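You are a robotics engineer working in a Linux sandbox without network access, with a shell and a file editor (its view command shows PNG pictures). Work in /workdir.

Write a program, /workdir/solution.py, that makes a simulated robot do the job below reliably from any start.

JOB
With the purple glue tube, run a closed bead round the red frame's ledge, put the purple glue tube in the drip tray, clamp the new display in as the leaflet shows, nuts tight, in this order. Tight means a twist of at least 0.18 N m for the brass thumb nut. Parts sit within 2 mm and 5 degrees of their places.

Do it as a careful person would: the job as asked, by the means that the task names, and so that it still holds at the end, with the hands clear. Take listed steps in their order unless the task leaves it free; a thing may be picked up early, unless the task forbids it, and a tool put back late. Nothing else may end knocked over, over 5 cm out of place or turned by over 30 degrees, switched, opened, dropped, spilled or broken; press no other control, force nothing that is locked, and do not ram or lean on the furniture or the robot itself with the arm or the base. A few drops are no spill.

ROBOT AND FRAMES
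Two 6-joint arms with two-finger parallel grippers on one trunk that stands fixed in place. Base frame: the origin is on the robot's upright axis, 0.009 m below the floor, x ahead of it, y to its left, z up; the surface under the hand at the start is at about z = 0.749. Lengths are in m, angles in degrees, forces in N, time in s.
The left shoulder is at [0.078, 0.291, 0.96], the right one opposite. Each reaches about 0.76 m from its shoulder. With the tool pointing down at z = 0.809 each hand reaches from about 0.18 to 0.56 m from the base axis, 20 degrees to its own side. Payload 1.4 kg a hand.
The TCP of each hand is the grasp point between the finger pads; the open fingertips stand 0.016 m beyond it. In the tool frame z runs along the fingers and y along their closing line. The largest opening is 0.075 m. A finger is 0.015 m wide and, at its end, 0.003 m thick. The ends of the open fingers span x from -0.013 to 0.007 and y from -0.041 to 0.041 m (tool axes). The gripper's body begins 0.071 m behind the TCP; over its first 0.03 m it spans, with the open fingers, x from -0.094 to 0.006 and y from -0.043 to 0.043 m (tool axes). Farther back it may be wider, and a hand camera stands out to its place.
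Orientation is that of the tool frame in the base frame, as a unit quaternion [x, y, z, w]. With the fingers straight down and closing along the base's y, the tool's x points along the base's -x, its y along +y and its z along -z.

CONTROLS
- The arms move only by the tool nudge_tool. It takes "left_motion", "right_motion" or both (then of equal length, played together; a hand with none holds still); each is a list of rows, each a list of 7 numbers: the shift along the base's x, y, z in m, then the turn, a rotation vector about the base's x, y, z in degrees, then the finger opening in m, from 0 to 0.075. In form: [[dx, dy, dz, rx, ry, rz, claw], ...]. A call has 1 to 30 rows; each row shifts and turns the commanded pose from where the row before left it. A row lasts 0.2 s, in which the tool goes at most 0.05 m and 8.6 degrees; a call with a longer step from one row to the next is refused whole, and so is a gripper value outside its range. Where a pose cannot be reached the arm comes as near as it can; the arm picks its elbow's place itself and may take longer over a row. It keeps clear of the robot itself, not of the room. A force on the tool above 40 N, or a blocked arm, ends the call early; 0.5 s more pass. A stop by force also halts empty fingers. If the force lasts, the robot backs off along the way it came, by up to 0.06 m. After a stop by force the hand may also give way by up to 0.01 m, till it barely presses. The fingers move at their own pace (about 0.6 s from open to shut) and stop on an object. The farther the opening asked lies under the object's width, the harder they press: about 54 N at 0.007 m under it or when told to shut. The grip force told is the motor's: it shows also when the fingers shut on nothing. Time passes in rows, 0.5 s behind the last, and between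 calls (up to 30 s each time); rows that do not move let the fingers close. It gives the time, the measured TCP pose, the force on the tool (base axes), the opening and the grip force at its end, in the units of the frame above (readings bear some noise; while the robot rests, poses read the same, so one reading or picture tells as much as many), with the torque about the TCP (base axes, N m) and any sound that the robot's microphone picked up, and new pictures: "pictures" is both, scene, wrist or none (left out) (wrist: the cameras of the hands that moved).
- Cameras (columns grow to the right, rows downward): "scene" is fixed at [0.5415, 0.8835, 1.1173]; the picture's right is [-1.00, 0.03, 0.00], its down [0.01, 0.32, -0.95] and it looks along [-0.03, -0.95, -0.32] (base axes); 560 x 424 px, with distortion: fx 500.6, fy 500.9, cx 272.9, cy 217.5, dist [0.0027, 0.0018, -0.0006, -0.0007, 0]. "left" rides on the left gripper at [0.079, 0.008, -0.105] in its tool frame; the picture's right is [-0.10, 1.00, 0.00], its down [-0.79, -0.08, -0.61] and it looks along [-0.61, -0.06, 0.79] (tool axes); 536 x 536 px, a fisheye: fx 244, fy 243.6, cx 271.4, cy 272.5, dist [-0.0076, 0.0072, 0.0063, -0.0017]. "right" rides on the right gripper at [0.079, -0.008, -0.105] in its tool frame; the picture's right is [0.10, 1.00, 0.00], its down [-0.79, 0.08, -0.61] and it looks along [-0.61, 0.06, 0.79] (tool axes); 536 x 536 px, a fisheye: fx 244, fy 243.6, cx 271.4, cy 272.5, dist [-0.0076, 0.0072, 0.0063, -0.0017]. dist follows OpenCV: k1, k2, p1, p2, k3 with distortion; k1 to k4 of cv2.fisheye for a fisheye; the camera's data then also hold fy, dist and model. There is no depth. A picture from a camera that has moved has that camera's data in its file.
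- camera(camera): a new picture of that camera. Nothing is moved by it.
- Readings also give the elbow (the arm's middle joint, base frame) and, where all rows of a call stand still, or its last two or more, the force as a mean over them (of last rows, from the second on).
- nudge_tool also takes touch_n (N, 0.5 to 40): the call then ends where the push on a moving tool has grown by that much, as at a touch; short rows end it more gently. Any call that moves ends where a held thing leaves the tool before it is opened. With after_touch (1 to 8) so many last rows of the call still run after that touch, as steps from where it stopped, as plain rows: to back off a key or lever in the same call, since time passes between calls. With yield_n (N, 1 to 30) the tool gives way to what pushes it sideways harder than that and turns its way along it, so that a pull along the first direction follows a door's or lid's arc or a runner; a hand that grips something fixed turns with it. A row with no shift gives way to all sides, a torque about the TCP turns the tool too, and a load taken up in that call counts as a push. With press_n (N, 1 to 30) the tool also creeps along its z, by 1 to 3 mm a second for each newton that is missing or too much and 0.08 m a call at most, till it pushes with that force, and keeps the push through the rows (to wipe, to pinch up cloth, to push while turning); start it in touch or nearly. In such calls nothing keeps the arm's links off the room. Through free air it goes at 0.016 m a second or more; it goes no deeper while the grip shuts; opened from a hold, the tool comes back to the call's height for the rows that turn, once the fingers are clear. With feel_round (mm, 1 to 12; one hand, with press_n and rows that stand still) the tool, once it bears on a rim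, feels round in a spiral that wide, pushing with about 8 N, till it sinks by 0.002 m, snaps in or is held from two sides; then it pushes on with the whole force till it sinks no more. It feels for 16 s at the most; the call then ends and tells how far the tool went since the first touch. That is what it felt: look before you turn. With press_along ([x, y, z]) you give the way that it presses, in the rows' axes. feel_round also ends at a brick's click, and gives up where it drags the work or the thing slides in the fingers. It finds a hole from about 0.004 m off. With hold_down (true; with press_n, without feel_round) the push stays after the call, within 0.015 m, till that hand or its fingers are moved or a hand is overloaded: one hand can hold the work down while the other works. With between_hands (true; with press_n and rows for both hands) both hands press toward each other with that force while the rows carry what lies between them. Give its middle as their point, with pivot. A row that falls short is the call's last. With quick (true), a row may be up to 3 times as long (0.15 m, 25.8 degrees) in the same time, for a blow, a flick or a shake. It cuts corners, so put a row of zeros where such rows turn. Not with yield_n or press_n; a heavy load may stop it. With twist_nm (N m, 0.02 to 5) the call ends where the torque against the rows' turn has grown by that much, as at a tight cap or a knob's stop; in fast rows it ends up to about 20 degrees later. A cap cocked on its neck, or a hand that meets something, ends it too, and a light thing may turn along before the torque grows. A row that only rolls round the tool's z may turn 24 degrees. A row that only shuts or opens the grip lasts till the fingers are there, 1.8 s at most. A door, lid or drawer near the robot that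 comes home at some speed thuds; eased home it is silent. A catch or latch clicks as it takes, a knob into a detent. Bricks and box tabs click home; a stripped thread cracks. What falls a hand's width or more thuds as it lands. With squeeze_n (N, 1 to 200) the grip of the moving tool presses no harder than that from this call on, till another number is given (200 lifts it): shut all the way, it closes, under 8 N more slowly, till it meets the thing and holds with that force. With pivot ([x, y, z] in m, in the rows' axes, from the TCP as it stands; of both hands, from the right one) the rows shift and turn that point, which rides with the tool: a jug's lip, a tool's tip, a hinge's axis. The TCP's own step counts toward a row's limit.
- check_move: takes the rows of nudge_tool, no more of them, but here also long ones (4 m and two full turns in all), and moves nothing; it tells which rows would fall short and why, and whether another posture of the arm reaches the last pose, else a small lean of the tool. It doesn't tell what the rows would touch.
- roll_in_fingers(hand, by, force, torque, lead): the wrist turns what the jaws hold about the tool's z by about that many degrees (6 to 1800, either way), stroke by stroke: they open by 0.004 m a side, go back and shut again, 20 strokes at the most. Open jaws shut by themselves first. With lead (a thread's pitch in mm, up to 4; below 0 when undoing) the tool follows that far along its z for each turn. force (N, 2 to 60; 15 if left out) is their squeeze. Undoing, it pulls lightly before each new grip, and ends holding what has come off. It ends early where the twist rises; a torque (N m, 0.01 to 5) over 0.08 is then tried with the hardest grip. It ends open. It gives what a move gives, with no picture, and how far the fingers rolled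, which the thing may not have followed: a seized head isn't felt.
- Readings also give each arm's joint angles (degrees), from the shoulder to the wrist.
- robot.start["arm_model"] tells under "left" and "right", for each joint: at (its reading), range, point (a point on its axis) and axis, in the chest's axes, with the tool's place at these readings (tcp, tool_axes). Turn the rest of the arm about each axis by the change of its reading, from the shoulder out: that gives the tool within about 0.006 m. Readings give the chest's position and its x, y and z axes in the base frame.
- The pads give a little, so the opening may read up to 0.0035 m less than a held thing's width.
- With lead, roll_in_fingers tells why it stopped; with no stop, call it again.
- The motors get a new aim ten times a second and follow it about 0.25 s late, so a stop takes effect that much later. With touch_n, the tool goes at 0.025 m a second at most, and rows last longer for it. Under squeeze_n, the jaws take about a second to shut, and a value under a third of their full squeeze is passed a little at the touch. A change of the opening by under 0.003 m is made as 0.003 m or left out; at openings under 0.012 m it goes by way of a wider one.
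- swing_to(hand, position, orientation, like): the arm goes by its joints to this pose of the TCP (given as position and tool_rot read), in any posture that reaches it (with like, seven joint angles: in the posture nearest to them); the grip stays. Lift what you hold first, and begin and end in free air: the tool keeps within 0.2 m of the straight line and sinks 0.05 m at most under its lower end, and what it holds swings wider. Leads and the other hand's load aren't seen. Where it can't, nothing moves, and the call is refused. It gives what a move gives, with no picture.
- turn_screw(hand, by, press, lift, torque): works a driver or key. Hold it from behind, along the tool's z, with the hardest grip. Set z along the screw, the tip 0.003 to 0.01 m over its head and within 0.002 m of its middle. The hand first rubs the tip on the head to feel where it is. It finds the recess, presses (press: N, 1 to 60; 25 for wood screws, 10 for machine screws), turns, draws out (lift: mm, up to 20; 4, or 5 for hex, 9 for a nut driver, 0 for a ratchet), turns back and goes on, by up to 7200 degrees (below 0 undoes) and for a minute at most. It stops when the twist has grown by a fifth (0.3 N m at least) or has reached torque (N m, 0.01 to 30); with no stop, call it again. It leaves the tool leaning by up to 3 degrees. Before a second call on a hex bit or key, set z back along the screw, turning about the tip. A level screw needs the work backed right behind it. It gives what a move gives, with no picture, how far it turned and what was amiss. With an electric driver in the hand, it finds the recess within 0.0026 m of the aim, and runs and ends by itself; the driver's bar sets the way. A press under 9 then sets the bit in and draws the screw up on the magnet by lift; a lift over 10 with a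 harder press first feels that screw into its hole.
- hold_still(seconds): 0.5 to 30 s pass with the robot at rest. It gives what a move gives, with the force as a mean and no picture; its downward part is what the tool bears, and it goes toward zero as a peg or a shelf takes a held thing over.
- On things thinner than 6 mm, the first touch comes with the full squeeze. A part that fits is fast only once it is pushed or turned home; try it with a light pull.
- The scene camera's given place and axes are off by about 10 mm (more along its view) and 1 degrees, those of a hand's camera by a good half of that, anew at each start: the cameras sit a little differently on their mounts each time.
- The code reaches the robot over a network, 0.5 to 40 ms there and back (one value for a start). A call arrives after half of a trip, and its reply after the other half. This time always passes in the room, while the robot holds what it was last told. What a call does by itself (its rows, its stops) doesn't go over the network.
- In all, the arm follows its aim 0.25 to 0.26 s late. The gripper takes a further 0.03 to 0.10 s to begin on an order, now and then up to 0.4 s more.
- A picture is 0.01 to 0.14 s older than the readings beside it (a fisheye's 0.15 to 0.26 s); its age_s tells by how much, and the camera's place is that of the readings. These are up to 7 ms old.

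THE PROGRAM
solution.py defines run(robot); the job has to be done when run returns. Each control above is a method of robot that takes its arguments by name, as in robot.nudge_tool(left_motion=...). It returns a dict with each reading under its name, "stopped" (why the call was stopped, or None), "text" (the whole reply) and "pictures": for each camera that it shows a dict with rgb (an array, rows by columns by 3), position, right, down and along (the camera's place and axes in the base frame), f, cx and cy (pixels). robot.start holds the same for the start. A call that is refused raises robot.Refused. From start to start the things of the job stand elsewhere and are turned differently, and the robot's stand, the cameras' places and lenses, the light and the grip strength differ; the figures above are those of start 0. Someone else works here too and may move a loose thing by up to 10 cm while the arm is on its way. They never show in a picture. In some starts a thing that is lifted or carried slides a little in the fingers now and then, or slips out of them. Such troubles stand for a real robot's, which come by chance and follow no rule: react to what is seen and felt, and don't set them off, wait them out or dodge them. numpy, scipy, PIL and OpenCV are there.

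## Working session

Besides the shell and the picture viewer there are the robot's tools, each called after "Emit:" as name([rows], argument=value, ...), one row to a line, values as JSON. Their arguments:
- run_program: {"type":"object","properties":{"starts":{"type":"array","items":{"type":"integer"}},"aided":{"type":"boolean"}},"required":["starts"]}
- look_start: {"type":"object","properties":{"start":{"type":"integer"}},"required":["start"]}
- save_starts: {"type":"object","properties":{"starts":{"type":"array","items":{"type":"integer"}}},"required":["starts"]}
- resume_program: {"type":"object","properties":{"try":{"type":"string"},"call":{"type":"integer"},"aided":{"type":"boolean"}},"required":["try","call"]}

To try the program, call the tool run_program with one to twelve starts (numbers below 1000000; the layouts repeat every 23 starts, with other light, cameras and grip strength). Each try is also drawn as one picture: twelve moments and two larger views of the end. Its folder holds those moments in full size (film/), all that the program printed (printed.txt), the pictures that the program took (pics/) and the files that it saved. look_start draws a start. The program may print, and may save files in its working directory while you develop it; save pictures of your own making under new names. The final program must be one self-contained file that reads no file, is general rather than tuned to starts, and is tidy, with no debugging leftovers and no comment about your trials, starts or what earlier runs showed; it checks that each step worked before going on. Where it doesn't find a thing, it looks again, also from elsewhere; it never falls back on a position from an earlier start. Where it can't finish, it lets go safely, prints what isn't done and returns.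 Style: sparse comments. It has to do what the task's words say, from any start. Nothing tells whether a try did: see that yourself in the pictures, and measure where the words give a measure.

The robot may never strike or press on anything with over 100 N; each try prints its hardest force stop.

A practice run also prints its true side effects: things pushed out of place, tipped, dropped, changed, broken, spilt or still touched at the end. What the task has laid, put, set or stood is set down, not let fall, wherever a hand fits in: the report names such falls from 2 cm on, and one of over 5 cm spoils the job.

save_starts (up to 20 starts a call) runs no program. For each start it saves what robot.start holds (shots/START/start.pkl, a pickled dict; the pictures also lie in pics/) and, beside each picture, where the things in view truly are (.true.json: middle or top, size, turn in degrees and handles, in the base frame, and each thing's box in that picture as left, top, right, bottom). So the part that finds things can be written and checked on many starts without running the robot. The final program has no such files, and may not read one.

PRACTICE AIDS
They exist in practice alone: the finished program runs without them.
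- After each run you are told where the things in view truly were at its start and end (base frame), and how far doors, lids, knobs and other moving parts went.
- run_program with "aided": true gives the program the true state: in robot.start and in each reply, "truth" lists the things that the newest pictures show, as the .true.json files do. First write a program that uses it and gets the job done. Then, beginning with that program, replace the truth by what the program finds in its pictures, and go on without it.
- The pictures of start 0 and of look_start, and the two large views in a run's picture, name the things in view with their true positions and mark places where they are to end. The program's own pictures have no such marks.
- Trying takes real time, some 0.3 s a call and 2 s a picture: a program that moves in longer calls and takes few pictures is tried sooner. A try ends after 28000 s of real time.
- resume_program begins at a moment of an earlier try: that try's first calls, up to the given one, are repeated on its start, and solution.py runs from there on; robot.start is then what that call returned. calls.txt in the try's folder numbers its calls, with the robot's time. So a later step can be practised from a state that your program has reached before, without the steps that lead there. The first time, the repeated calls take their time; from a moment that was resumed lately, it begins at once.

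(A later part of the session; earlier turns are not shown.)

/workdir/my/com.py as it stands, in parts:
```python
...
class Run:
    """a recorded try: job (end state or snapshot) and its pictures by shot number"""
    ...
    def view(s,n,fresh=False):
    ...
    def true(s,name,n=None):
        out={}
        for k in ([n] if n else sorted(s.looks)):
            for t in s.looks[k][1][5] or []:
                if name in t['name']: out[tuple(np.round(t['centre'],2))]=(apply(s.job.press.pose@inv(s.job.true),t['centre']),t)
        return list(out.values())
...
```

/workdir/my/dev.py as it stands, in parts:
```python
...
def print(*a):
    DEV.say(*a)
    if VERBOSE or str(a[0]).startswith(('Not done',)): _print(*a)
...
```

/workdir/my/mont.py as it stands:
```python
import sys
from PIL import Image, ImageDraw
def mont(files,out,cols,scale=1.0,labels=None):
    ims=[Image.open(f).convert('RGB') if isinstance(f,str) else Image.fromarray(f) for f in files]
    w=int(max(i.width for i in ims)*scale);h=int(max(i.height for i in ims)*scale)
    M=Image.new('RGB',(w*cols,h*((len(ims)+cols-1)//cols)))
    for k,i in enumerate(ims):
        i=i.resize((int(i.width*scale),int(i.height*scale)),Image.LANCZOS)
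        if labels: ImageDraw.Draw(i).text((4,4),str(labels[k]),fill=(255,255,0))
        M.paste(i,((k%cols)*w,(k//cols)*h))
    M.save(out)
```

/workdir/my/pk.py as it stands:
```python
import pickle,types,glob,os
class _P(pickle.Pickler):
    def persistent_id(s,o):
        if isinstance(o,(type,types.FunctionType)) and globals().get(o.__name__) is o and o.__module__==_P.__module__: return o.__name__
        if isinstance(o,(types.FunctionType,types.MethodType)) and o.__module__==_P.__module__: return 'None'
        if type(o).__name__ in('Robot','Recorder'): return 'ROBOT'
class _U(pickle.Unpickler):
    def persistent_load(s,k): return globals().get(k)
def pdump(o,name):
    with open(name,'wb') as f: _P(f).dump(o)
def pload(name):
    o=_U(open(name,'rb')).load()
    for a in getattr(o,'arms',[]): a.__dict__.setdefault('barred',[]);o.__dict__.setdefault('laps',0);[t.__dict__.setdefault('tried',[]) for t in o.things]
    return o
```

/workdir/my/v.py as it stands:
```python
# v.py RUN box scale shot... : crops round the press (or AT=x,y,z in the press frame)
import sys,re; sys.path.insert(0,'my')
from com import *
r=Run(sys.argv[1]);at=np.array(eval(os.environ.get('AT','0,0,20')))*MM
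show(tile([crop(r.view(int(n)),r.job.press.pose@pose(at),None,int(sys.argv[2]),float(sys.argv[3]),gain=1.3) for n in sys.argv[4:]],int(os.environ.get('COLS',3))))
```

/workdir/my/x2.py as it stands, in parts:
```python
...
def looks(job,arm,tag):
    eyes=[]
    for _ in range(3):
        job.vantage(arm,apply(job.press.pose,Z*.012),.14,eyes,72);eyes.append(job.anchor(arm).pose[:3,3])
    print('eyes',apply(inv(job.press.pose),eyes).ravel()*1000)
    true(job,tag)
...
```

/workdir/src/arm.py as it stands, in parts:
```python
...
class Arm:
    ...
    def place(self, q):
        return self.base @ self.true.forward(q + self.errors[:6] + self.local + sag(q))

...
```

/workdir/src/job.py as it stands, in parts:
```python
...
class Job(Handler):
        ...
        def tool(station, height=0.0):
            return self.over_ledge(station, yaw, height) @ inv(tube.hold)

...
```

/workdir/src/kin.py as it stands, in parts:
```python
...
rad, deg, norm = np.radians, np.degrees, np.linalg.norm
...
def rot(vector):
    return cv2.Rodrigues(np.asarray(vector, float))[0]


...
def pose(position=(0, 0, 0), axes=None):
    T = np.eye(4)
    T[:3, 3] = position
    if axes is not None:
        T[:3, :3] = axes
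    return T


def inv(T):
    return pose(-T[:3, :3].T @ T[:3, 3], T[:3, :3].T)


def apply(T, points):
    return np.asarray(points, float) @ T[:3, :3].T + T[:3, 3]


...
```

```bash
cd /workdir && AT=-95,240,0 COLS=2 python my/v.py 054_start130 300 2 271 272 273 274; sed -n '/^class Display/,/^class Plate/p' src/things.py; cat my/com.py
```

```text
class Display(Thing):
    name, period, rest = "display", 360, 0.012
    edges, solids = DISPLAY_EDGES, [DISPLAY_SOLID]
    blocks = blocks((0, 0, 34, 76.5, 8, 0, 3))
    spots, tint = circle(0.002, 0.003, (0, 0.062), 4), RED
    width, squeeze, weight, clear, lift = 0.068, 30, 0.6, -0.001, 0.03
    azimuths, tilts, turns = (-90, 90), range(-15, 46, 5), (0,)


class Pad(Thing):
    name, rest, sure = "rubber pad", 0.012, 0.48
    solids = [PAD_SOLID]
    blocks = blocks((0, 0, 28, 72, 0, 0, 8))
    spots, tint = rounded(0.02, 0.064, 0.008), ORANGE
    width, squeeze, weight, clear, lift = 0.056, 22, 0.7, 0.002, 0.03
    azimuths, tilts, turns = (-90, 90), range(-15, 46, 5), (0, 180)

    def edges(self, eye):
        """The rubber is narrower while it is squeezed."""
        return pad_edges(eye, 27.1 if self.in_hand else 27.83)


class Plate(Thing):
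import pickle,sys
sys.path.insert(0,'/workdir/my')
from plot import *
from mont import mont
for f in ['kin','cam','fit','grip','arm','press','tube','parts','scan','things','plan','look','hands','job']: exec(open(f'/workdir/src/{f}.py').read())
exec(open('/workdir/my/pk.py').read())
np.set_printoptions(precision=2,suppress=True,linewidth=170)
def ortho(v,T,w,h,res,z=0,how=cv2.INTER_CUBIC):
    # T: object->camera ; columns = -y, rows = -x
    yy,xx=np.meshgrid(-np.arange(-w/2,w/2+res/2,res),-np.arange(-h/2,h/2+res/2,res))
    return np.clip(v.sample(v.rgb,v.project(apply(T,np.stack([xx,yy,xx*0+z],-1))),how),0,255)
def load6(s):
    st,L=pickle.load(open(f'/workdir/runs/006_start{s}/log.pkl','rb'))
    V=[]
    for side in L:
        for l in L[side]:
            if l[0]=='view':
                v=View(l[2]['pictures'][side]);v.side=side;v.o=l[2];v.cmd=l[1];V.append(v)
    tr={t['name']:t for t in st['truth']}
    return st,V,tr
def draw(v,T,edges=None,m=None,s=3,box=None,gain=1.0,flip=True,pts=None):
    if edges is not None and m is None: m=Match(v,T,edges,2)
    if callable(edges): edges=edges(inv(T)[:3,3])
    uv=np.zeros((0,2))
    if edges is not None:
        eye=inv(T)[:3,3];facing=((eye-edges['at'])*edges['out']).sum(1)>0
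        uv=v.project(apply(T,edges['at']-np.outer(edges['drop']*facing,Z)))
    uv2=v.project(apply(T,pts)) if pts is not None else np.zeros((0,2))
    if box is None: box=(0,0,v.rgb.shape[1],v.rgb.shape[0])
    elif np.isscalar(box):
        a=np.r_[uv,uv2];c=(a.min(0)+a.max(0))/2;x0,y0=np.clip(c-box/2,0,np.array(v.rgb.shape[1::-1])-box).astype(int);box=(x0,y0,x0+box,y0+box)
    x0,y0,x1,y1=box
    im=v.rgb*gain
    im=im+(v.usable==0)[...,None]*np.array([0,0,25],np.float32)
    im=cv2.resize(im[y0:y1,x0:x1],None,fx=s,fy=s,interpolation=cv2.INTER_CUBIC).clip(0,255).astype(np.uint8)
    def dot(p,c,r=1): cv2.circle(im,tuple(int(a) for a in ((p-[x0,y0]+.5)*s-.5)*16),int(r*13),c,-1,cv2.LINE_AA,4)
    good=np.zeros(len(uv),bool)
    if m is not None and len(m.found)==len(uv): good[m.found]=abs(m.errors(T))<.9
    for p,g in zip(uv,good): dot(p,(0,255,255) if g else (255,0,255))
    for p in uv2: dot(p,(255,255,0),1.5)
    return im[::-1,::-1].copy() if flip and v.fisheye else im
def nominal(side):
    s=1 if side=='left' else -1
    A=np.array([[-.0977*s,.9952,0],[-.7872,-.0772*s,-.612],[-.609,-.0598*s,.791]]).T
    return pose((.0795,.0078*s,-.105),rot(rotvec(A)))
def toolpose(o,side): return pose(o[side+'_position'],Rotation.from_quat(o[side+'_tool_rot']).as_matrix())
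def mounts(st): return {s:find_mount(View(st['pictures'][s]),s,toolpose(st,s),st[s+'_opening'])[0] for s in['left','right']}
def balance(v):
    c=np.median(v.rgb[455:490,255:290].reshape(-1,3),0);c=v.rgb[455:490,255:290].reshape(-1,3).mean(0)
    v.rgb=v.rgb*(c.mean()/c).astype(np.float32);return c
def loadrun(name,f='log.pkl'):
    st,d,r=pload(f'/workdir/runs/{name}/{f}')
    V={}
    for side in d:
        V[side]=[]
        for l in d[side]['log']:
            if isinstance(l[0],str):
                v=View(l[-1]['pictures'][side]);v.q,v.aim,v.tool,v.opening=l[1:5];v.H=d[side]['mount'];v.C=v.tool@v.H;v.truth=l[-1].get('truth');v.side=side
                hide(v,inv(v.H),gripper_solids(v.opening));V[side].append(v)
    return st,d,r,V
def locate(v,press,edges=None,wide=True):
    f=max((Fit([(v,v.C)],PRESS_EDGES if edges is None else edges,press@pose(d),(20,20,20,5,5,5),(16,8,4,2),press) for d in [(0,0,0),(0,.015,0),(0,-.015,0),(.012,0,0),(-.012,0,0)][:5 if wide else 1]),key=lambda f:f.count)
    v.P=inv(f.pose)@v.C;v.fit=f
    return v.P
def side_ortho(v,T,w,z0,z1,res):
    # T object->camera; plane through the object's z axis facing the camera
    e=inv(T)[:3,3];u=unit(np.cross(Z,e))
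    a,z=np.meshgrid(np.arange(-w/2,w/2+res/2,res),np.arange(z1,z0-res/2,-res))
    im=np.clip(v.sample(v.rgb,v.project(apply(T,a[...,None]*u+z[...,None]*Z)),cv2.INTER_CUBIC),0,255)
    return im
def grid(im,x0,y0,res,step=.005,sx=1,sy=-1):
    im=np.ascontiguousarray(im.clip(0,255).astype(np.uint8));h,w=im.shape[:2]
    for k in range(-200,200):
        x=int(round((k*step-x0)/res*sx));y=int(round((k*step-y0)/res*sy))
        if 0<=x<w: im[::6,x]=(0,255,255);cv2.putText(im,'%g'%round(k*step*1000),(x-6,h-4),0,.35,(255,255,0))
        if 0<=y<h: im[y,::6]=(0,255,255);cv2.putText(im,'%g'%round(k*step*1000),(0,y-2),0,.35,(255,255,0))
    return im
from scipy.spatial import cKDTree
def curve(v,T,edges):
    eye=inv(T)[:3,3]
    if callable(edges): edges=edges(eye)
    facing=((eye-edges['at'])*edges['out']).sum(1)>0
    P=edges['at']-np.outer(edges['drop']*facing,Z);uv=v.project(apply(T,P))
    al=unit(v.project(apply(T,P+1e-4*edges['along']))-uv+1e-12);n=al[:,::-1]*[1,-1]
    n*=np.where((n*(v.project(apply(T,P+1e-4*edges['out']))-uv)).sum(1)<0,-1,1)[:,None]
    return uv,n
def tune(model,N,groups,spread,sig=1.0,rounds=3):
    # groups: list of [sights,pose]; model(P) with attribute access
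    K=list(N);g0=np.array([N[k] for k in K],float);g=g0.copy();mk=lambda g:model(type('P',(),dict(zip(K,g))))
    sc=np.r_[np.array(spread[:3])*1e-3,rad(spread[3:])];pri=[G[1] for G in groups]
    for it in range(rounds):
        E=mk(g);Es=[mk(g+.05*d) for d in np.eye(len(g))];H=np.eye(len(g))/sig**2;b=(g-g0)/sig**2;al=[]
        for G,p0 in zip(groups,pri):
            f=Fit(G[0],E,G[1],spread,(3,2),p0);G[1]=f.pose
            def err(E,T):
                r=[]
                for v,m in zip(G[0],f.matches):
                    C=v.pose
                    if not len(m.pixels): continue
                    uv,n=curve(v,inv(C)@T,E);k=cKDTree(np.c_[uv,n*3]).query(np.c_[m.view.project(apply(inv(C)@f.pose,m.points)),m.normal*3])[1];r.append(((uv[k]-m.pixels)*n[k]).sum(1))
                return np.concatenate(r)
            e=err(E,f.pose);w=np.concatenate([m.weight for m in f.matches])/(1+(e/.6)**2)**2/.5**2;al.append(e)
            Jg=np.stack([(err(x,f.pose)-e)/.05 for x in Es],1).clip(-6,6);Jp=np.stack([(err(E,f.pose@pose(d[:3]*sc[:3]*1e-3,rot(d[3:]*sc[3:]*1e-3)))-e)/1e-3 for d in np.eye(6)],1)
            A=np.linalg.inv(Jp.T@(Jp*w[:,None])+np.eye(6));B=Jg.T@(Jp*w[:,None])
            H+=Jg.T@(Jg*w[:,None])-B@A@B.T;b+=Jg.T@(w*e)
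        g=g-np.linalg.solve(H,b);e=np.concatenate(al);print('tune',it,len(e),np.median(abs(e)))
    s=np.sqrt(np.diag(np.linalg.inv(H)));print(', '.join(f'{k}={x:.2f}' for k,x in zip(K,g)),'\n sig',s)
    return mk(g)
def cal6(s):
    import os
    st,V,tr=load6(s);fn=f'/tmp/cal6_{s}.pkl'
    f=tr['red frame'];press=pose(np.array(f['centre'])-[0,0,.004],rot(Z*rad(f['yaw']+180)))
    if os.path.exists(fn): H,Cs=pickle.load(open(fn,'rb'))
    else: H,Cs=mounts(st),None
    for v in V: v.H=H[v.side];hide(v,inv(v.H),gripper_solids(v.o[v.side+'_opening']))
    if Cs is None:
        for side in H:
            ch=Chain(side,st);off=np.zeros(6);seen=[];W=[v for v in V if v.side==side]
            for v in W:
                v.q=ch.joints(v.o);v.C=ch.forward(v.q+off)@v.H;locate(v,press,wide=len(seen)<4)
                v.ok=v.fit.support>.6 and v.fit.count>150
                if v.ok:
                    seen.append((v.q,v.P@inv(v.H)))
                    off=least_squares(lambda x:np.r_[np.ravel([gap(ch.forward(q+x),press@T)/np.repeat([.001,rad(.25)],3) for q,T in seen]),x/rad(2)],off,loss='soft_l1').x
            for v in W: v.C=ch.forward(v.q+off)@v.H
            print(s,side,len(seen),deg(off))
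        Cs=[v.C for v in V];pickle.dump((H,Cs),open(fn,'wb'))
    for v,C in zip(V,Cs): v.C=C
    return st,V,tr,press

def load30(s):
    st,d,r=pload(f'/workdir/runs/030_start{s}/log.pkl');V=[];tr={t['name']:t for t in st['truth']}
    ch={k:Chain(k,st) for k in d}
    for side,tag,q,op,p,t in r['data']:
        v=View(p);v.side,v.tag,v.q,v.H,v.chain=side,tag,q,d[side]['mount'],ch[side];hide(v,inv(v.H),gripper_solids(op));v.pose=v.chain.forward(q)@v.H;V.append(v)
        for x in t: tr[x['name']]=x
    nuts=[t for t in st['truth'] if 'nut' in t['name']]
    return V,tr,nuts,r['press']

class Fake: pass
def cal30(s):
    """calibrated views of run 030 in the true frame"""
    import os
    st,d,r=pload(f'/workdir/runs/030_start{s}/log.pkl');V,tr,nuts,press=load30(s);fn=f'/tmp/arms30_{s}.pkl'
    if os.path.exists(fn): A=pload(fn)
    else:
        rb=Fake();rb.start=st;A={k:Arm(rb,k) for k in d}
        for v in V:
            f=max([Fit([v],PRESS_EDGES,T,(20,20,30,6,6,5),(12,6,3,2)) for T in scan([v],PRESS_EDGES,.752,rad(np.arange(-20,21,5)),2)],key=lambda f:f.count)
            if f.support>.8 and f.count>150: A[v.side].sightings.append(sighting(v,f,.0005,rad(.08)))
        for a in A.values(): a.calibrate(press);a.robot=None;a.reply=None;print(np.mean([a.misfit(x,press)**2 for x in a.sightings]).round(2),end=' ')
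        pdump(A,fn)
    for v in V: v.pose=A[v.side].place(v.q)@v.H
    return V,tr,nuts,press,A
def mosaic(V,c,w,h,res,z,R=np.eye(3),p=2):
    yy,xx=np.meshgrid(-np.arange(-w/2,w/2+res/2,res),-np.arange(-h/2,h/2+res/2,res));P=np.stack([xx,yy,xx*0],-1)@R.T+[c[0],c[1],z];t=0;W=1e-9
    for v in V:
        uv=v.pixel(P);k=(v.sees(uv)*sharpness(v,P)**p)[...,None];t=t+v.sample(v.rgb,uv,cv2.INTER_CUBIC)*k;W=W+k
    return (t/W).clip(0,255).astype(np.uint8)
def show(im,name='m0'): cv2.imwrite(f'/workdir/my/{name}.png',np.ascontiguousarray(np.asarray(im).clip(0,255).astype(np.uint8)[...,::-1]))
class DEV:
    shots=0;tries=3
    say=staticmethod(lambda *a:None);tell=staticmethod(lambda *a:None)
class Run:
    """a recorded try: job (end state or snapshot) and its pictures by shot number"""
    def __init__(s,name,snap='end'):
        import glob
        s.dir=glob.glob(f'/workdir/runs/{name}')[0];s.job=pload(f'{s.dir}/end.pkl');s.looks={}
        for a in s.job.arms:
            for l in a.log:
                if isinstance(l[0],str): s.looks[l[4]]=(a,l)
        s.files=sorted((f for f in glob.glob(s.dir+'/pics/*.png') if not os.path.basename(f).startswith('000_') and 'scene' not in f),key=lambda f:int(os.path.basename(f).split('_')[0]))
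        s.first=max(s.looks)-len(s.files)+1
        if snap!='end': s.job=pload(f'{s.dir}/{snap}.pkl')
    def view(s,n,fresh=False):
        import json
        a,l=s.looks[n];f=s.files[n-s.first];d=json.load(open(f[:-3]+'json'));d['rgb']=cv2.imread(f)[...,::-1]
        v=View(d);v.q,v.arm,v.opening,v.truth,v.load=l[1],a,l[2],l[5],l[6]
        v.pose=l[7] if len(l)>7 else l[3]
        if fresh:
            loc=a.local;a.local=loc*0;v.pose=a.place(v.q)@a.mount;a.local=loc
        v.tool=v.pose@inv(a.mount)
        return v.without(v.tool,gripper_solids(l[2]))
    def true(s,name,n=None):
        out={}
        for k in ([n] if n else sorted(s.looks)):
            for t in s.looks[k][1][5] or []:
                if name in t['name']: out[tuple(np.round(t['centre'],2))]=(apply(s.job.press.pose@inv(s.job.true),t['centre']),t)
        return list(out.values())
def crop(v,T,edges=None,box=100,s=3,pts=None,gain=1.):
    return draw(v,inv(v.pose)@T,edges,box=box,s=s,pts=pts if edges is not None or pts is not None else np.zeros((1,3)),gain=gain)
def tile(ims,cols):
    h=max(i.shape[0] for i in ims);w=max(i.shape[1] for i in ims);ims=[np.pad(i,((0,h-i.shape[0]),(0,w-i.shape[1]),(0,0))) for i in ims]
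    ims+=[ims[0]*0]*(-len(ims)%cols);return np.vstack([np.hstack(ims[k:k+cols]) for k in range(0,len(ims),cols)])
```

```bash
cd /workdir && cat src/arm.py
```

```text
# ----------------------------------------------------------------- one arm

DOWN = np.diag([-1.0, 1, -1])
JOINTS = np.arange(6)


class Setback(Exception):
    """A step did not work out and may be tried again."""


def facing(azimuth, tilt=0.0, lean=0.0):
    """Tool axes: fingers down, tipped outward by tilt and sideways by lean, seen along azimuth."""
    return rot(Z * azimuth) @ rot(X * lean) @ rot(-Y * tilt) @ DOWN


def moved(T, shift):
    return pose(T[:3, 3] + shift, T[:3, :3])


def gap(A, B, point=(0, 0, 0)):
    """Shift of a point that rides along, and turn, that lead from pose A to pose B."""
    return np.r_[apply(B, point) - apply(A, point), rotvec(B @ inv(A))]


def between(A, B, share):
    step = gap(A, B) * share
    return pose(A[:3, 3] + step[:3], rot(step[3:]) @ A[:3, :3])


def line(A, B, stride):
    step = gap(A, B)
    count = max(1, math.ceil(max(norm(step[:3]) / stride, norm(step[3:]) / rad(5))))
    return [between(A, B, (k + 1) / count) for k in range(count)]


class Friction:
    """Running estimate of each joint's dead band: its middle, its half width and the kick that just moves it."""

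    USUAL = rad([[0, -0.15, -0.2, -0.05, 0, 0], [0.6, 1.15, 0.9, 0.9, 0.7, 0.5], [0.5, 1.3, 0.9, 0.4, 0.5, 0.4]])
    DOUBT = rad([[0.15, 0.3, 0.35, 0.45, 0.2, 0.2], [0.1, 0.25, 0.2, 0.1, 0.1, 0.08], [0.2, 0.5, 0.4, 0.2, 0.15, 0.15]])
    JITTER = rad([0.2, 0.25, 0.25, 0.27, 0.2, 0.2])
    REST = rad([0.35, 0.7, 0.5, 0.5, 0.35, 0.3])
    YIELD = np.array([0.45, 0.65, 0.58, 0.45, 0.42, 0.36])
    PASSED = 0.65
    # A kick would fling the arm across the free play of its first joint.
    KICKED = JOINTS > 0

    def __init__(self):
        self.state = self.USUAL.copy()
        self.wide = np.einsum("kj,kl->jkl", self.DOUBT ** 2, np.eye(3))
        self.cover = self.wide.copy()
        self.burden = np.zeros(6)

    @property
    def middle(self):
        return self.state[0] + self.burden

    def forget(self, share):
        share = min(share, 1)
        self.cover += share * (self.wide - self.cover)
        self.state[1:] += 0.4 * share * (self.USUAL - self.state)[1:]

    def learn(self, slopes, surprise, used, noise):
        H = np.array(slopes).T
        spread = np.einsum("jkl,jl->jk", self.cover, H)
        gain = spread / ((spread * H).sum(1) + noise ** 2)[:, None] * used[:, None]
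        self.state += gain.T * np.clip(surprise, -rad(1.2), rad(1.2))
        self.cover -= np.einsum("jk,jl->jkl", gain, spread)
        self.forget(0.02)

    def lead(self, change):
        return self.middle + self.state[1] * np.clip(change / rad(0.12), -1, 1)

    def held(self, lag, went, wanted, rough=1.0):
        way = np.sign(np.where(abs(went) > rad(0.1), went, wanted))
        surprise = lag - self.middle - way * self.state[1]
        stuck = (abs(went) <= rad(0.1)) & (surprise * way > 0)
        self.learn([way * way, way, 0 * way], surprise + stuck * way * self.JITTER / 2,
                   stuck | (abs(went) > rad(0.1)), self.JITTER * rough)

    def kick(self, change):
        way = np.sign(change) * self.KICKED
        rest = np.where(self.KICKED, self.middle + way * self.REST, change + self.lead(change))
        return rest, way * np.clip(self.state[2] + abs(change) / self.YIELD, 0, rad(4))

    def kicked(self, went, wanted):
        way = np.sign(wanted)
        surprise = (wanted - went) * way / self.YIELD + (went * way < rad(0.03)) * self.JITTER / 2
        self.learn([way / self.PASSED, 0 * way, way * way], surprise, way != 0, self.JITTER * 1.3)


def sighting(view, fit, shift=0.0, turn=0.0):
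    """A landmark's pose in the camera's frame, with the matrix that whitens its errors."""
    seen = inv(view.pose) @ fit.pose
    lever = np.eye(6)
    lever[:3, 3:] = np.cross(np.eye(3), inv(seen)[:3, 3])
    cover = 2 * fit.cover + lever * np.repeat([shift, turn], 3) ** 2 @ lever.T
    return view.q, seen, np.linalg.inv(np.linalg.cholesky(cover))


def sag(q):
    lift, fore, hand = np.cumsum(q[1:4])
    fore, level = math.cos(fore - 0.24), math.cos(hand)
    return rad([0, 0.22 * math.sin(lift) + 0.14 * fore + 0.04 * level, 0.43 * fore + 0.12 * level,
                0.73 * level, -0.62 * math.sin(q[4]) * math.sin(hand), 0])


class Arm:
    """Commands one soft arm in joint space and keeps track of where its tool truly is."""

    PLAY = rad(0.16)
    STIFFNESS = np.array([80, 80, 80, 40, 10, 10])
    # Joint offsets, shift and tilt of the foot, length of the upper arm.
    USUAL = np.r_[np.zeros(10), rad(-0.95), 0]
    DOUBT = np.r_[rad([2, 0.3, 0.4, 3.5, 1.5, 3]), 0.025, 0.025, 0.02, rad([0.3, 0.3]), 0.002]

    def __init__(self, robot, side):
        start = robot.start
        self.robot, self.side = robot, side
        self.chain, self.true = Chain(side, start), Chain(side, start)
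        self.adjust(self.USUAL)
        self.local = np.zeros(6)
        self.q = self.chain.joints(start)
        self.log = []  #DEV
        self.claw = OPEN
        self.load = None
        self.friction = Friction()
        self.note(start)
        self.aim, self.calls = self.read, 0
        self.sightings, self.barred = [], []
        self.lens = View(start["pictures"][side])
        self.mount = self.lens.pose = find_mount(self.lens, side, self.read, self.opening)

    def note(self, reply):
        self.reply = reply
        self.opening = reply[self.side + "_opening"]
        self.read = pose(reply[self.side + "_position"], Rotation.from_quat(reply[self.side + "_tool_rot"]).as_matrix())
        q = self.chain.joints(reply)
        weight = np.repeat([7.0, 0.9], 3)
        J = self.jacobian(q) * weight[:, None]
        q = q + np.linalg.solve(J.T @ J + np.eye(6), J.T @ (weight * gap(self.chain.forward(q), self.read)))
        self.play = q[0] - self.PLAY, q[0] + self.PLAY
        q[0] = np.clip(self.q[0], *self.play)
        self.q = q
        self.friction.burden = J[2] / weight[2] / self.STIFFNESS * (self.load.weight if self.load else 0)

    def jacobian(self, q, point=(0, 0, 0)):
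        T = self.chain.forward(q)
        return np.stack([gap(T, self.chain.forward(q + 1e-5 * d), point) / 1e-5 for d in np.eye(6)], 1)

    def adjust(self, errors):
        self.errors = errors
        self.true.UPPER = Chain.UPPER + errors[11]
        self.base = pose(self.chain.foot + errors[6:9], rot([*errors[9:11], 0])) @ pose(-self.chain.foot)

    def place(self, q):
        return self.base @ self.true.forward(q + self.errors[:6] + self.local + sag(q))

    @property
    def tool(self):
        return self.place(self.q)

    def solve(self, T):
        q = self.true.inverse(inv(self.base) @ T)
        if q is None:
            return None
        q = q - self.errors[:6] - self.local
        q = q - sag(q)
        return q if (q > Chain.LOW).all() and (q < Chain.HIGH).all() else None

    def reach(self, T):
        q = self.solve(T)
        if q is None:
            raise Setback(f"the {self.side} arm does not reach there")
        return q

    def bearing(self, point):
        x, y = (point - self.chain.foot)[:2]
        return math.atan2(y, x)

    def misfit(self, sighting, mark, change=0):
        q, seen, whiten = sighting
        return whiten @ gap(np.eye(4), inv(mark) @ self.place(q + change) @ self.mount @ seen)

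    def calibrate(self, mark):
        """Fit the arm's errors to all sightings of a landmark."""
        def residuals(x):
            self.adjust(self.USUAL + x * self.DOUBT)
            return np.concatenate([x, *(self.misfit(sighting, mark) for sighting in self.sightings)])

        self.local = np.zeros(6)
        residuals(least_squares(residuals, (self.errors - self.USUAL) / self.DOUBT, loss="soft_l1", f_scale=3).x)

    def pin(self, sighting, mark):
        """Take up what is left of the arm's error in this posture."""
        def residuals(change):
            return np.r_[self.misfit(sighting, mark, change), (self.local + change) / rad(0.25)]

        change = least_squares(residuals, np.zeros(6), x_scale=0.01).x
        slack = (JOINTS == 0) * (np.clip(self.q[0] + change[0], *self.play) - self.q[0])
        self.q, self.local = self.q + slack, self.local + change - slack

    def send(self, path, **options):
        for row in range(0, len(path), 30):
            rows = []
            for q in path[row:row + 30]:
                T = self.chain.forward(q)
                step = gap(self.aim, T)
                rows.append([*step[:3].tolist(), *deg(step[3:]).tolist(), float(self.claw)])
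                self.aim = T
            try:
                reply = self.robot.nudge_tool(**{self.side + "_motion": rows}, **options)
            except self.robot.Refused as why:
                reply = dict(self.reply, stopped=str(why))
            self.note(reply)
            self.calls += 1
            self.log.append((np.array(path[row:row + 30]), self.claw, {k: v for k, v in reply.items() if k.startswith(self.side) or k == "clock"}, self.q))  #DEV
            [print("   >>", x) for x in reply["text"].split("\n") if "joints allow" not in x and "so far" not in x and (":" not in x[:24] or "reach" in x or not x.startswith(("clock", "left", "right", "chest")))]  #DEV
            short = reply["stopped"] or "out of reach" in reply["text"]
            if "robot's body" in reply["text"]:
                self.barred.append(self.q)
            try:
                self.feel_load()
            finally:
                if short:
                    self.rejoin()
            if short:
                raise Setback(f"a move of the {self.side} arm was cut short ({reply['stopped'] or 'out of reach'})")

    def feel_load(self):
        thing = self.load
        if thing:
            thing.pose = self.tool @ thing.hold
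            if self.opening < thing.width - 0.009 or "left the tool" in str(self.reply["stopped"]):
                self.load, thing.lost = None, True
                raise Setback(f"the {thing.name} slipped out of the fingers")

    def rejoin(self):
        """Make the commanded pose known again: it is lost in a move that is cut short, and drifts from call to call."""
        self.aim, self.calls = self.read, 0
        self.friction.state[0] = Friction.USUAL[0]
        with contextlib.suppress(self.robot.Refused):
            self.note(self.robot.swing_to(hand=self.side, position=self.reply[self.side + "_position"],
                                          orientation=self.reply[self.side + "_tool_rot"],
                                          like=self.reply[self.side + "_joint angles"]))

    def aimed(self):
        q = self.chain.inverse(self.aim)
        return self.q if q is None else q

    def steps(self, a, b, speed=1.0):
        poses = [self.chain.forward(a + (b - a) * t) for t in np.linspace(0, 1, 9)]
        gaps = np.array([gap(A, B) for A, B in zip(poses, poses[1:])])
        count = math.ceil(8 * max(norm(gaps[:, :3], axis=1).max() / 0.04, norm(gaps[:, 3:], axis=1).max() / rad(8)) / speed + 1e-6)
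        return [a + (b - a) * (k + 1) / count for k in range(count)]

    def follow(self, commands, speed=1.0, rest=1, **options):
        path = [self.aimed()]
        for q in commands:
            path += self.steps(path[-1], q, speed)
        self.send(path[1:] + path[-1:] * rest, **options)

    def trace(self, path, free=True, **options):
        """Run through joint positions, each command led by the friction band."""
        before = self.q
        changes = np.diff([before, *path], axis=0)
        far = abs(changes).sum(0).max()
        options.setdefault("rest", 1 if far < rad(4) else 3)
        self.follow([q + self.friction.lead(change * min(len(path), 3)) for q, change in zip(path, changes)], **options)
        self.friction.forget(far / rad(60))
        if free:
            went = self.q - before if len(path) == 1 else changes[-1]
            self.friction.held(self.aimed() - self.q, went, changes[-1], 1 if far < rad(4) else 1.6)

    def catch_up(self, q):
        """Lift the tool the rest of the way where friction has left it short of a posture."""
        for _ in range(3):
            if self.place(q)[2, 3] - self.tool[2, 3] > 0.006:
                self.follow([np.clip(self.aimed() + q - self.q, Chain.LOW - 0.04, Chain.HIGH + 0.04)])

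    def glide(self, T, speed=0.04, **options):
        self.trace([self.reach(P) for P in line(self.tool, T, 0.2 * speed)], **options)

    def grip(self, opening, rows=4, **options):
        self.claw = opening
        self.follow([self.q + self.friction.middle], rest=rows - 1, **options)

    def clasp(self, force, width=0.0):
        for _ in range(8):
            before = self.opening
            self.grip(0, 4, squeeze_n=force)
            if before - self.opening < 0.0005 or self.opening < width:
                return

    def pulse(self, change, free=True):
        before = self.q
        rest, kick = self.friction.kick(change)
        self.follow([before + rest, before + rest + kick, before + rest], 1.2)
        went, kicked = self.q - before, Friction.KICKED
        if abs(went - change).max() > rad(1.4):
            self.friction = Friction()
            self.rejoin()
        elif free:
            self.friction.kicked(went, change * kicked)
            self.friction.held(self.aimed() - self.q, went * ~kicked, change * ~kicked, 0.6)
        self.log[-1] += (change, self.friction.state.copy())  #DEV

    def twist(self, point):
        """The torque on the tool about the upright through a point."""
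        return (self.reply[self.side + "_moment"] + np.cross(self.tool[:3, 3] - point, self.reply[self.side + "_contact_force"]))[2]

    def miss(self, T, point, within):
        """How far the tool is off T, in units of the tolerances (mm and degrees)."""
        return gap(self.tool, T, point) / metric(within)

    def settle(self, T, point=(0, 0, 0), within=(1, 1, 1, 1.5, 1.5, 1.5), tries=12, free=True):
        """Kick the joints over their friction in small pulses till the tool is at T."""
        scatter = rad([0.09, 0.13, 0.14, 0.13, 0.07, 0.07])
        offs = []  #DEV
        for left in range(tries, -1, -1):
            error = self.miss(T, point, within)
            offs.append(norm(gap(self.tool, T, point)[:3]) / MM); offs[-1] > min(offs) + 4 and DEV.say("STRAY", self.side, len(self.log), np.array(offs))  #DEV
            if norm(error.reshape(2, 3), axis=1).max() < 1:
                return True
            if not left:
                return False
            J = self.jacobian(self.q, point) / metric(within)[:, None]
            plans = []
            for mask in range(1, 64):
                used = (mask >> JOINTS) & 1 > 0
                change = np.zeros(6)
                change[used] = np.linalg.lstsq(J[:, used], error, rcond=None)[0]
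                plans.append((norm(error - J @ change) ** 2 + 0.3 * norm(J * scatter * used) ** 2, change))
            change = min(plans, key=first)[1]
            self.pulse(change * min(1, rad(0.9) / abs(change).max()), free)

    def ease(self, T, point=(0, 0, 0), within=(1, 1, 1, 1.5, 1.5, 1.5), stride=0.004, free=True):
        for P in line(self.tool, T, stride)[:-1]:
            self.settle(P, point, np.multiply(within, 1.5), 3, free)
        return self.settle(T, point, within, 12 if free else 4, free)

    def look(self):
        for _ in range(4):
            before = self.q
            self.note(self.robot.hold_still(seconds=0.5))
            if abs(self.q - before).max() < rad(0.1):
                break
        self.feel_load()
        reply = self.robot.camera(camera=self.side)
        view = View(reply["pictures"][self.side])
        view.q, view.pose = self.q, self.tool @ self.mount
        self.truth = reply.get("truth"); DEV.shots += 1  #DEV
        self.log.append(("look", self.q, self.opening, view.pose, DEV.shots, self.truth, self.load and self.load.pose))  #DEV
        return view.without(self.tool, gripper_solids(self.opening))
```

View /workdir/my/m0.png

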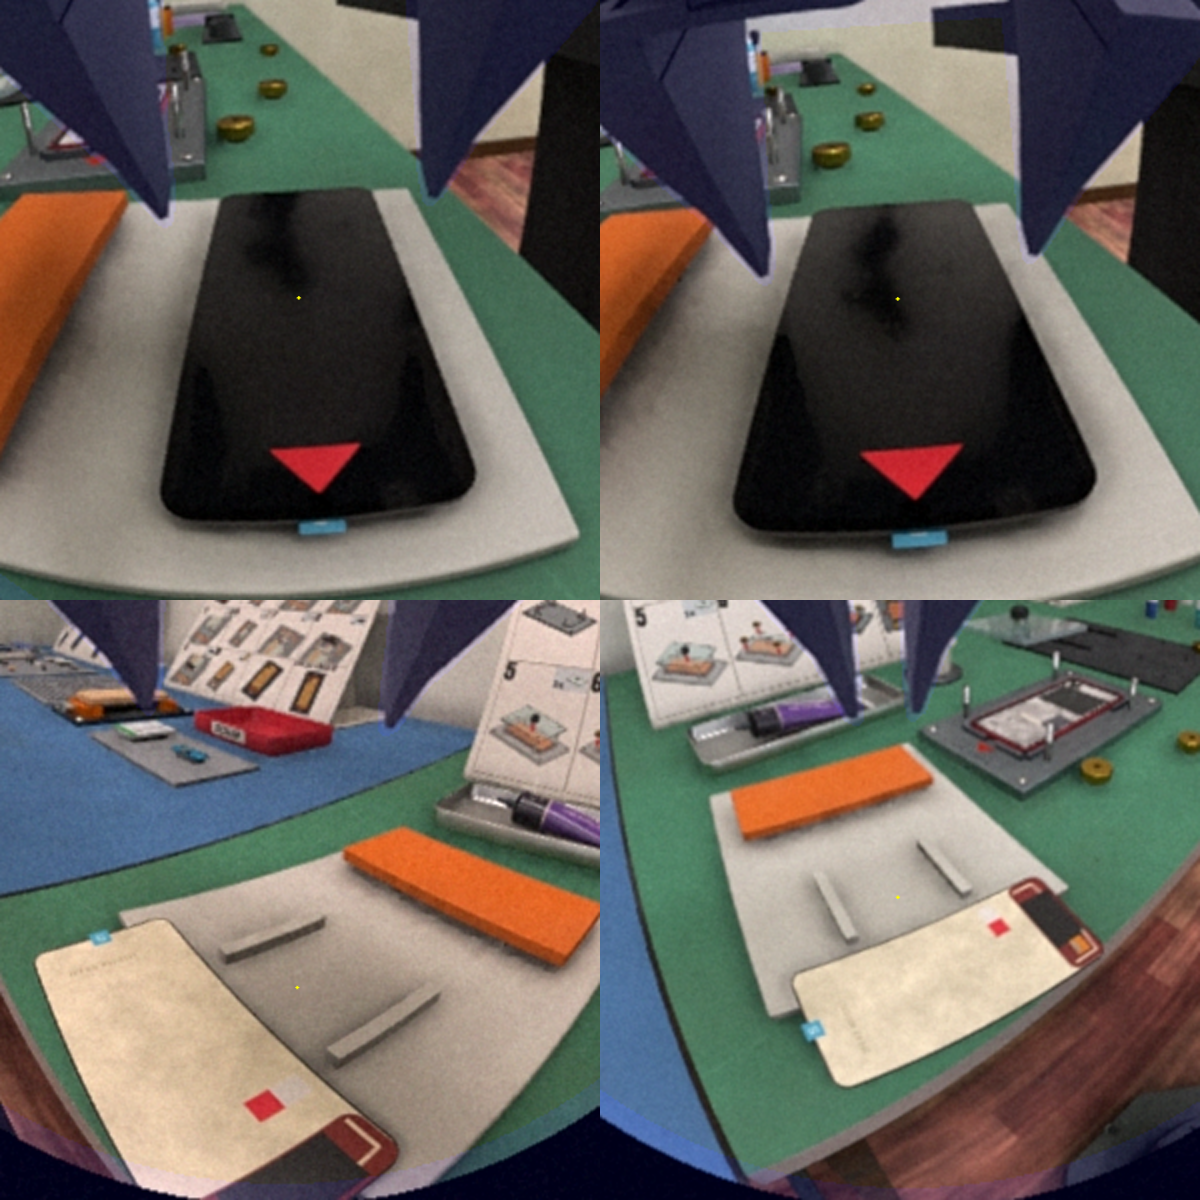

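```bash
cd /workdir && cat > my/lg2.py <<'E'
# lg2.py RUN shot0 shot1 thing: calls between two shots: tool in the thing's frame as estimated at shot0
import sys,re; sys.path.insert(0,'my')
from com import *
r=Run(sys.argv[1]);n0,n1=map(int,sys.argv[2:4]);a,l0=r.looks[n0];v=r.view(n0);fix=v.tool@inv(a.place(v.q));on=False
p,t=r.true(sys.argv[4],n0)[0];F=pose(p,r.job.press.pose[:3,:3]@r.job.true[:3,:3].T@rot(Z*rad(t['yaw'])))
for l in a.log:
    if isinstance(l[0],str): on=n0<=l[4]<n1;continue
    if on:
        T=inv(F)@fix@a.place(l[3]);o=l[2][a.side+'_opening']
        print('%s%d'%('o' if l[1]>.01 else 'c',len(l[0])),'%.1f'%(o*1e3),'A',(apply(T,[0,o/2,.016])*1e3).round(1),'B',(apply(T,[0,-o/2,.016])*1e3).round(1),'F',np.round(l[2][a.side+'_contact_force']),l[2][a.side+'_finger_force'])
E
python my/lg2.py 054_start130 272 273 "new display" | head -40
```

```text
o4 74.5 A [-38.6   4.7   7.8] B [35.9  4.1  7.5] F [ 2. -0. -0.] 0.1
o4 74.5 A [-36.    4.8   2.3] B [38.5  4.   2.9] F [-0.  0.  0.] 0.0
o4 74.5 A [-39.1   4.7   5.9] B [35.4  4.   5.5] F [ 1.  0. -1.] 0.2
o4 74.5 A [-39.5   4.7   2.9] B [35.   4.   2.5] F [-1.  0.  0.] 0.1
o4 74.5 A [-36.8   4.8   0.7] B [37.6  4.1  0.6] F [ 0.  0. -0.] 0.0
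o4 74.5 A [-42.8   3.7   3.9] B [31.7  2.9  2.8] F [-0. -1. -0.] 0.0
o4 74.5 A [-39.6   4.    0.8] B [34.9  3.6  0. ] F [-2.  0.  2.] 0.0
o4 74.5 A [-38.7   4.3  -1.4] B [35.8  3.3 -2. ] F [-1.  0.  2.] 0.4
c4 55.9 A [-26.5   4.5  -1.3] B [29.4  3.9 -1.1] F [-0.  0.  1.] 1.2
c4 35.8 A [-11.8   5.4  -0.7] B [24.   5.2  0.2] F [-0.  1.  1.] 0.0
c4 18.1 A [ 2.6  6.1 -0.2] B [20.7  6.1  0.7] F [-0. -0. -0.] 0.9
c4 0.7 A [13.5  6.3  0.4] B [14.2  6.3  0.5] F [-0.  0.  1.] 57.7
c4 0.7 A [14.1  6.3  0.4] B [14.8  6.3  0.4] F [-1.  0. -0.] 58.3
c2 0.7 A [14.1  6.3  0.4] B [14.8  6.3  0.4] F [-1.  0. -0.] 57.5
o3 14.7 A [7.2 6.4 0.1] B [21.8  6.4  0.9] F [-1.  0. -1.] 0.1
o9 14.7 A [ 8.6  6.4 39.9] B [23.3  6.4 40.8] F [-1.  0. -2.] 0.1
o24 14.7 A [ 197.5 -207.3  223.6] B [ 186.6 -197.4  223.5] F [ 1.  0. -2.] 0.0
o14 14.7 A [ 54.6 -30.2 149.2] B [ 60.2 -16.6 149.1] F [ 2. -0.  0.] 0.1
```

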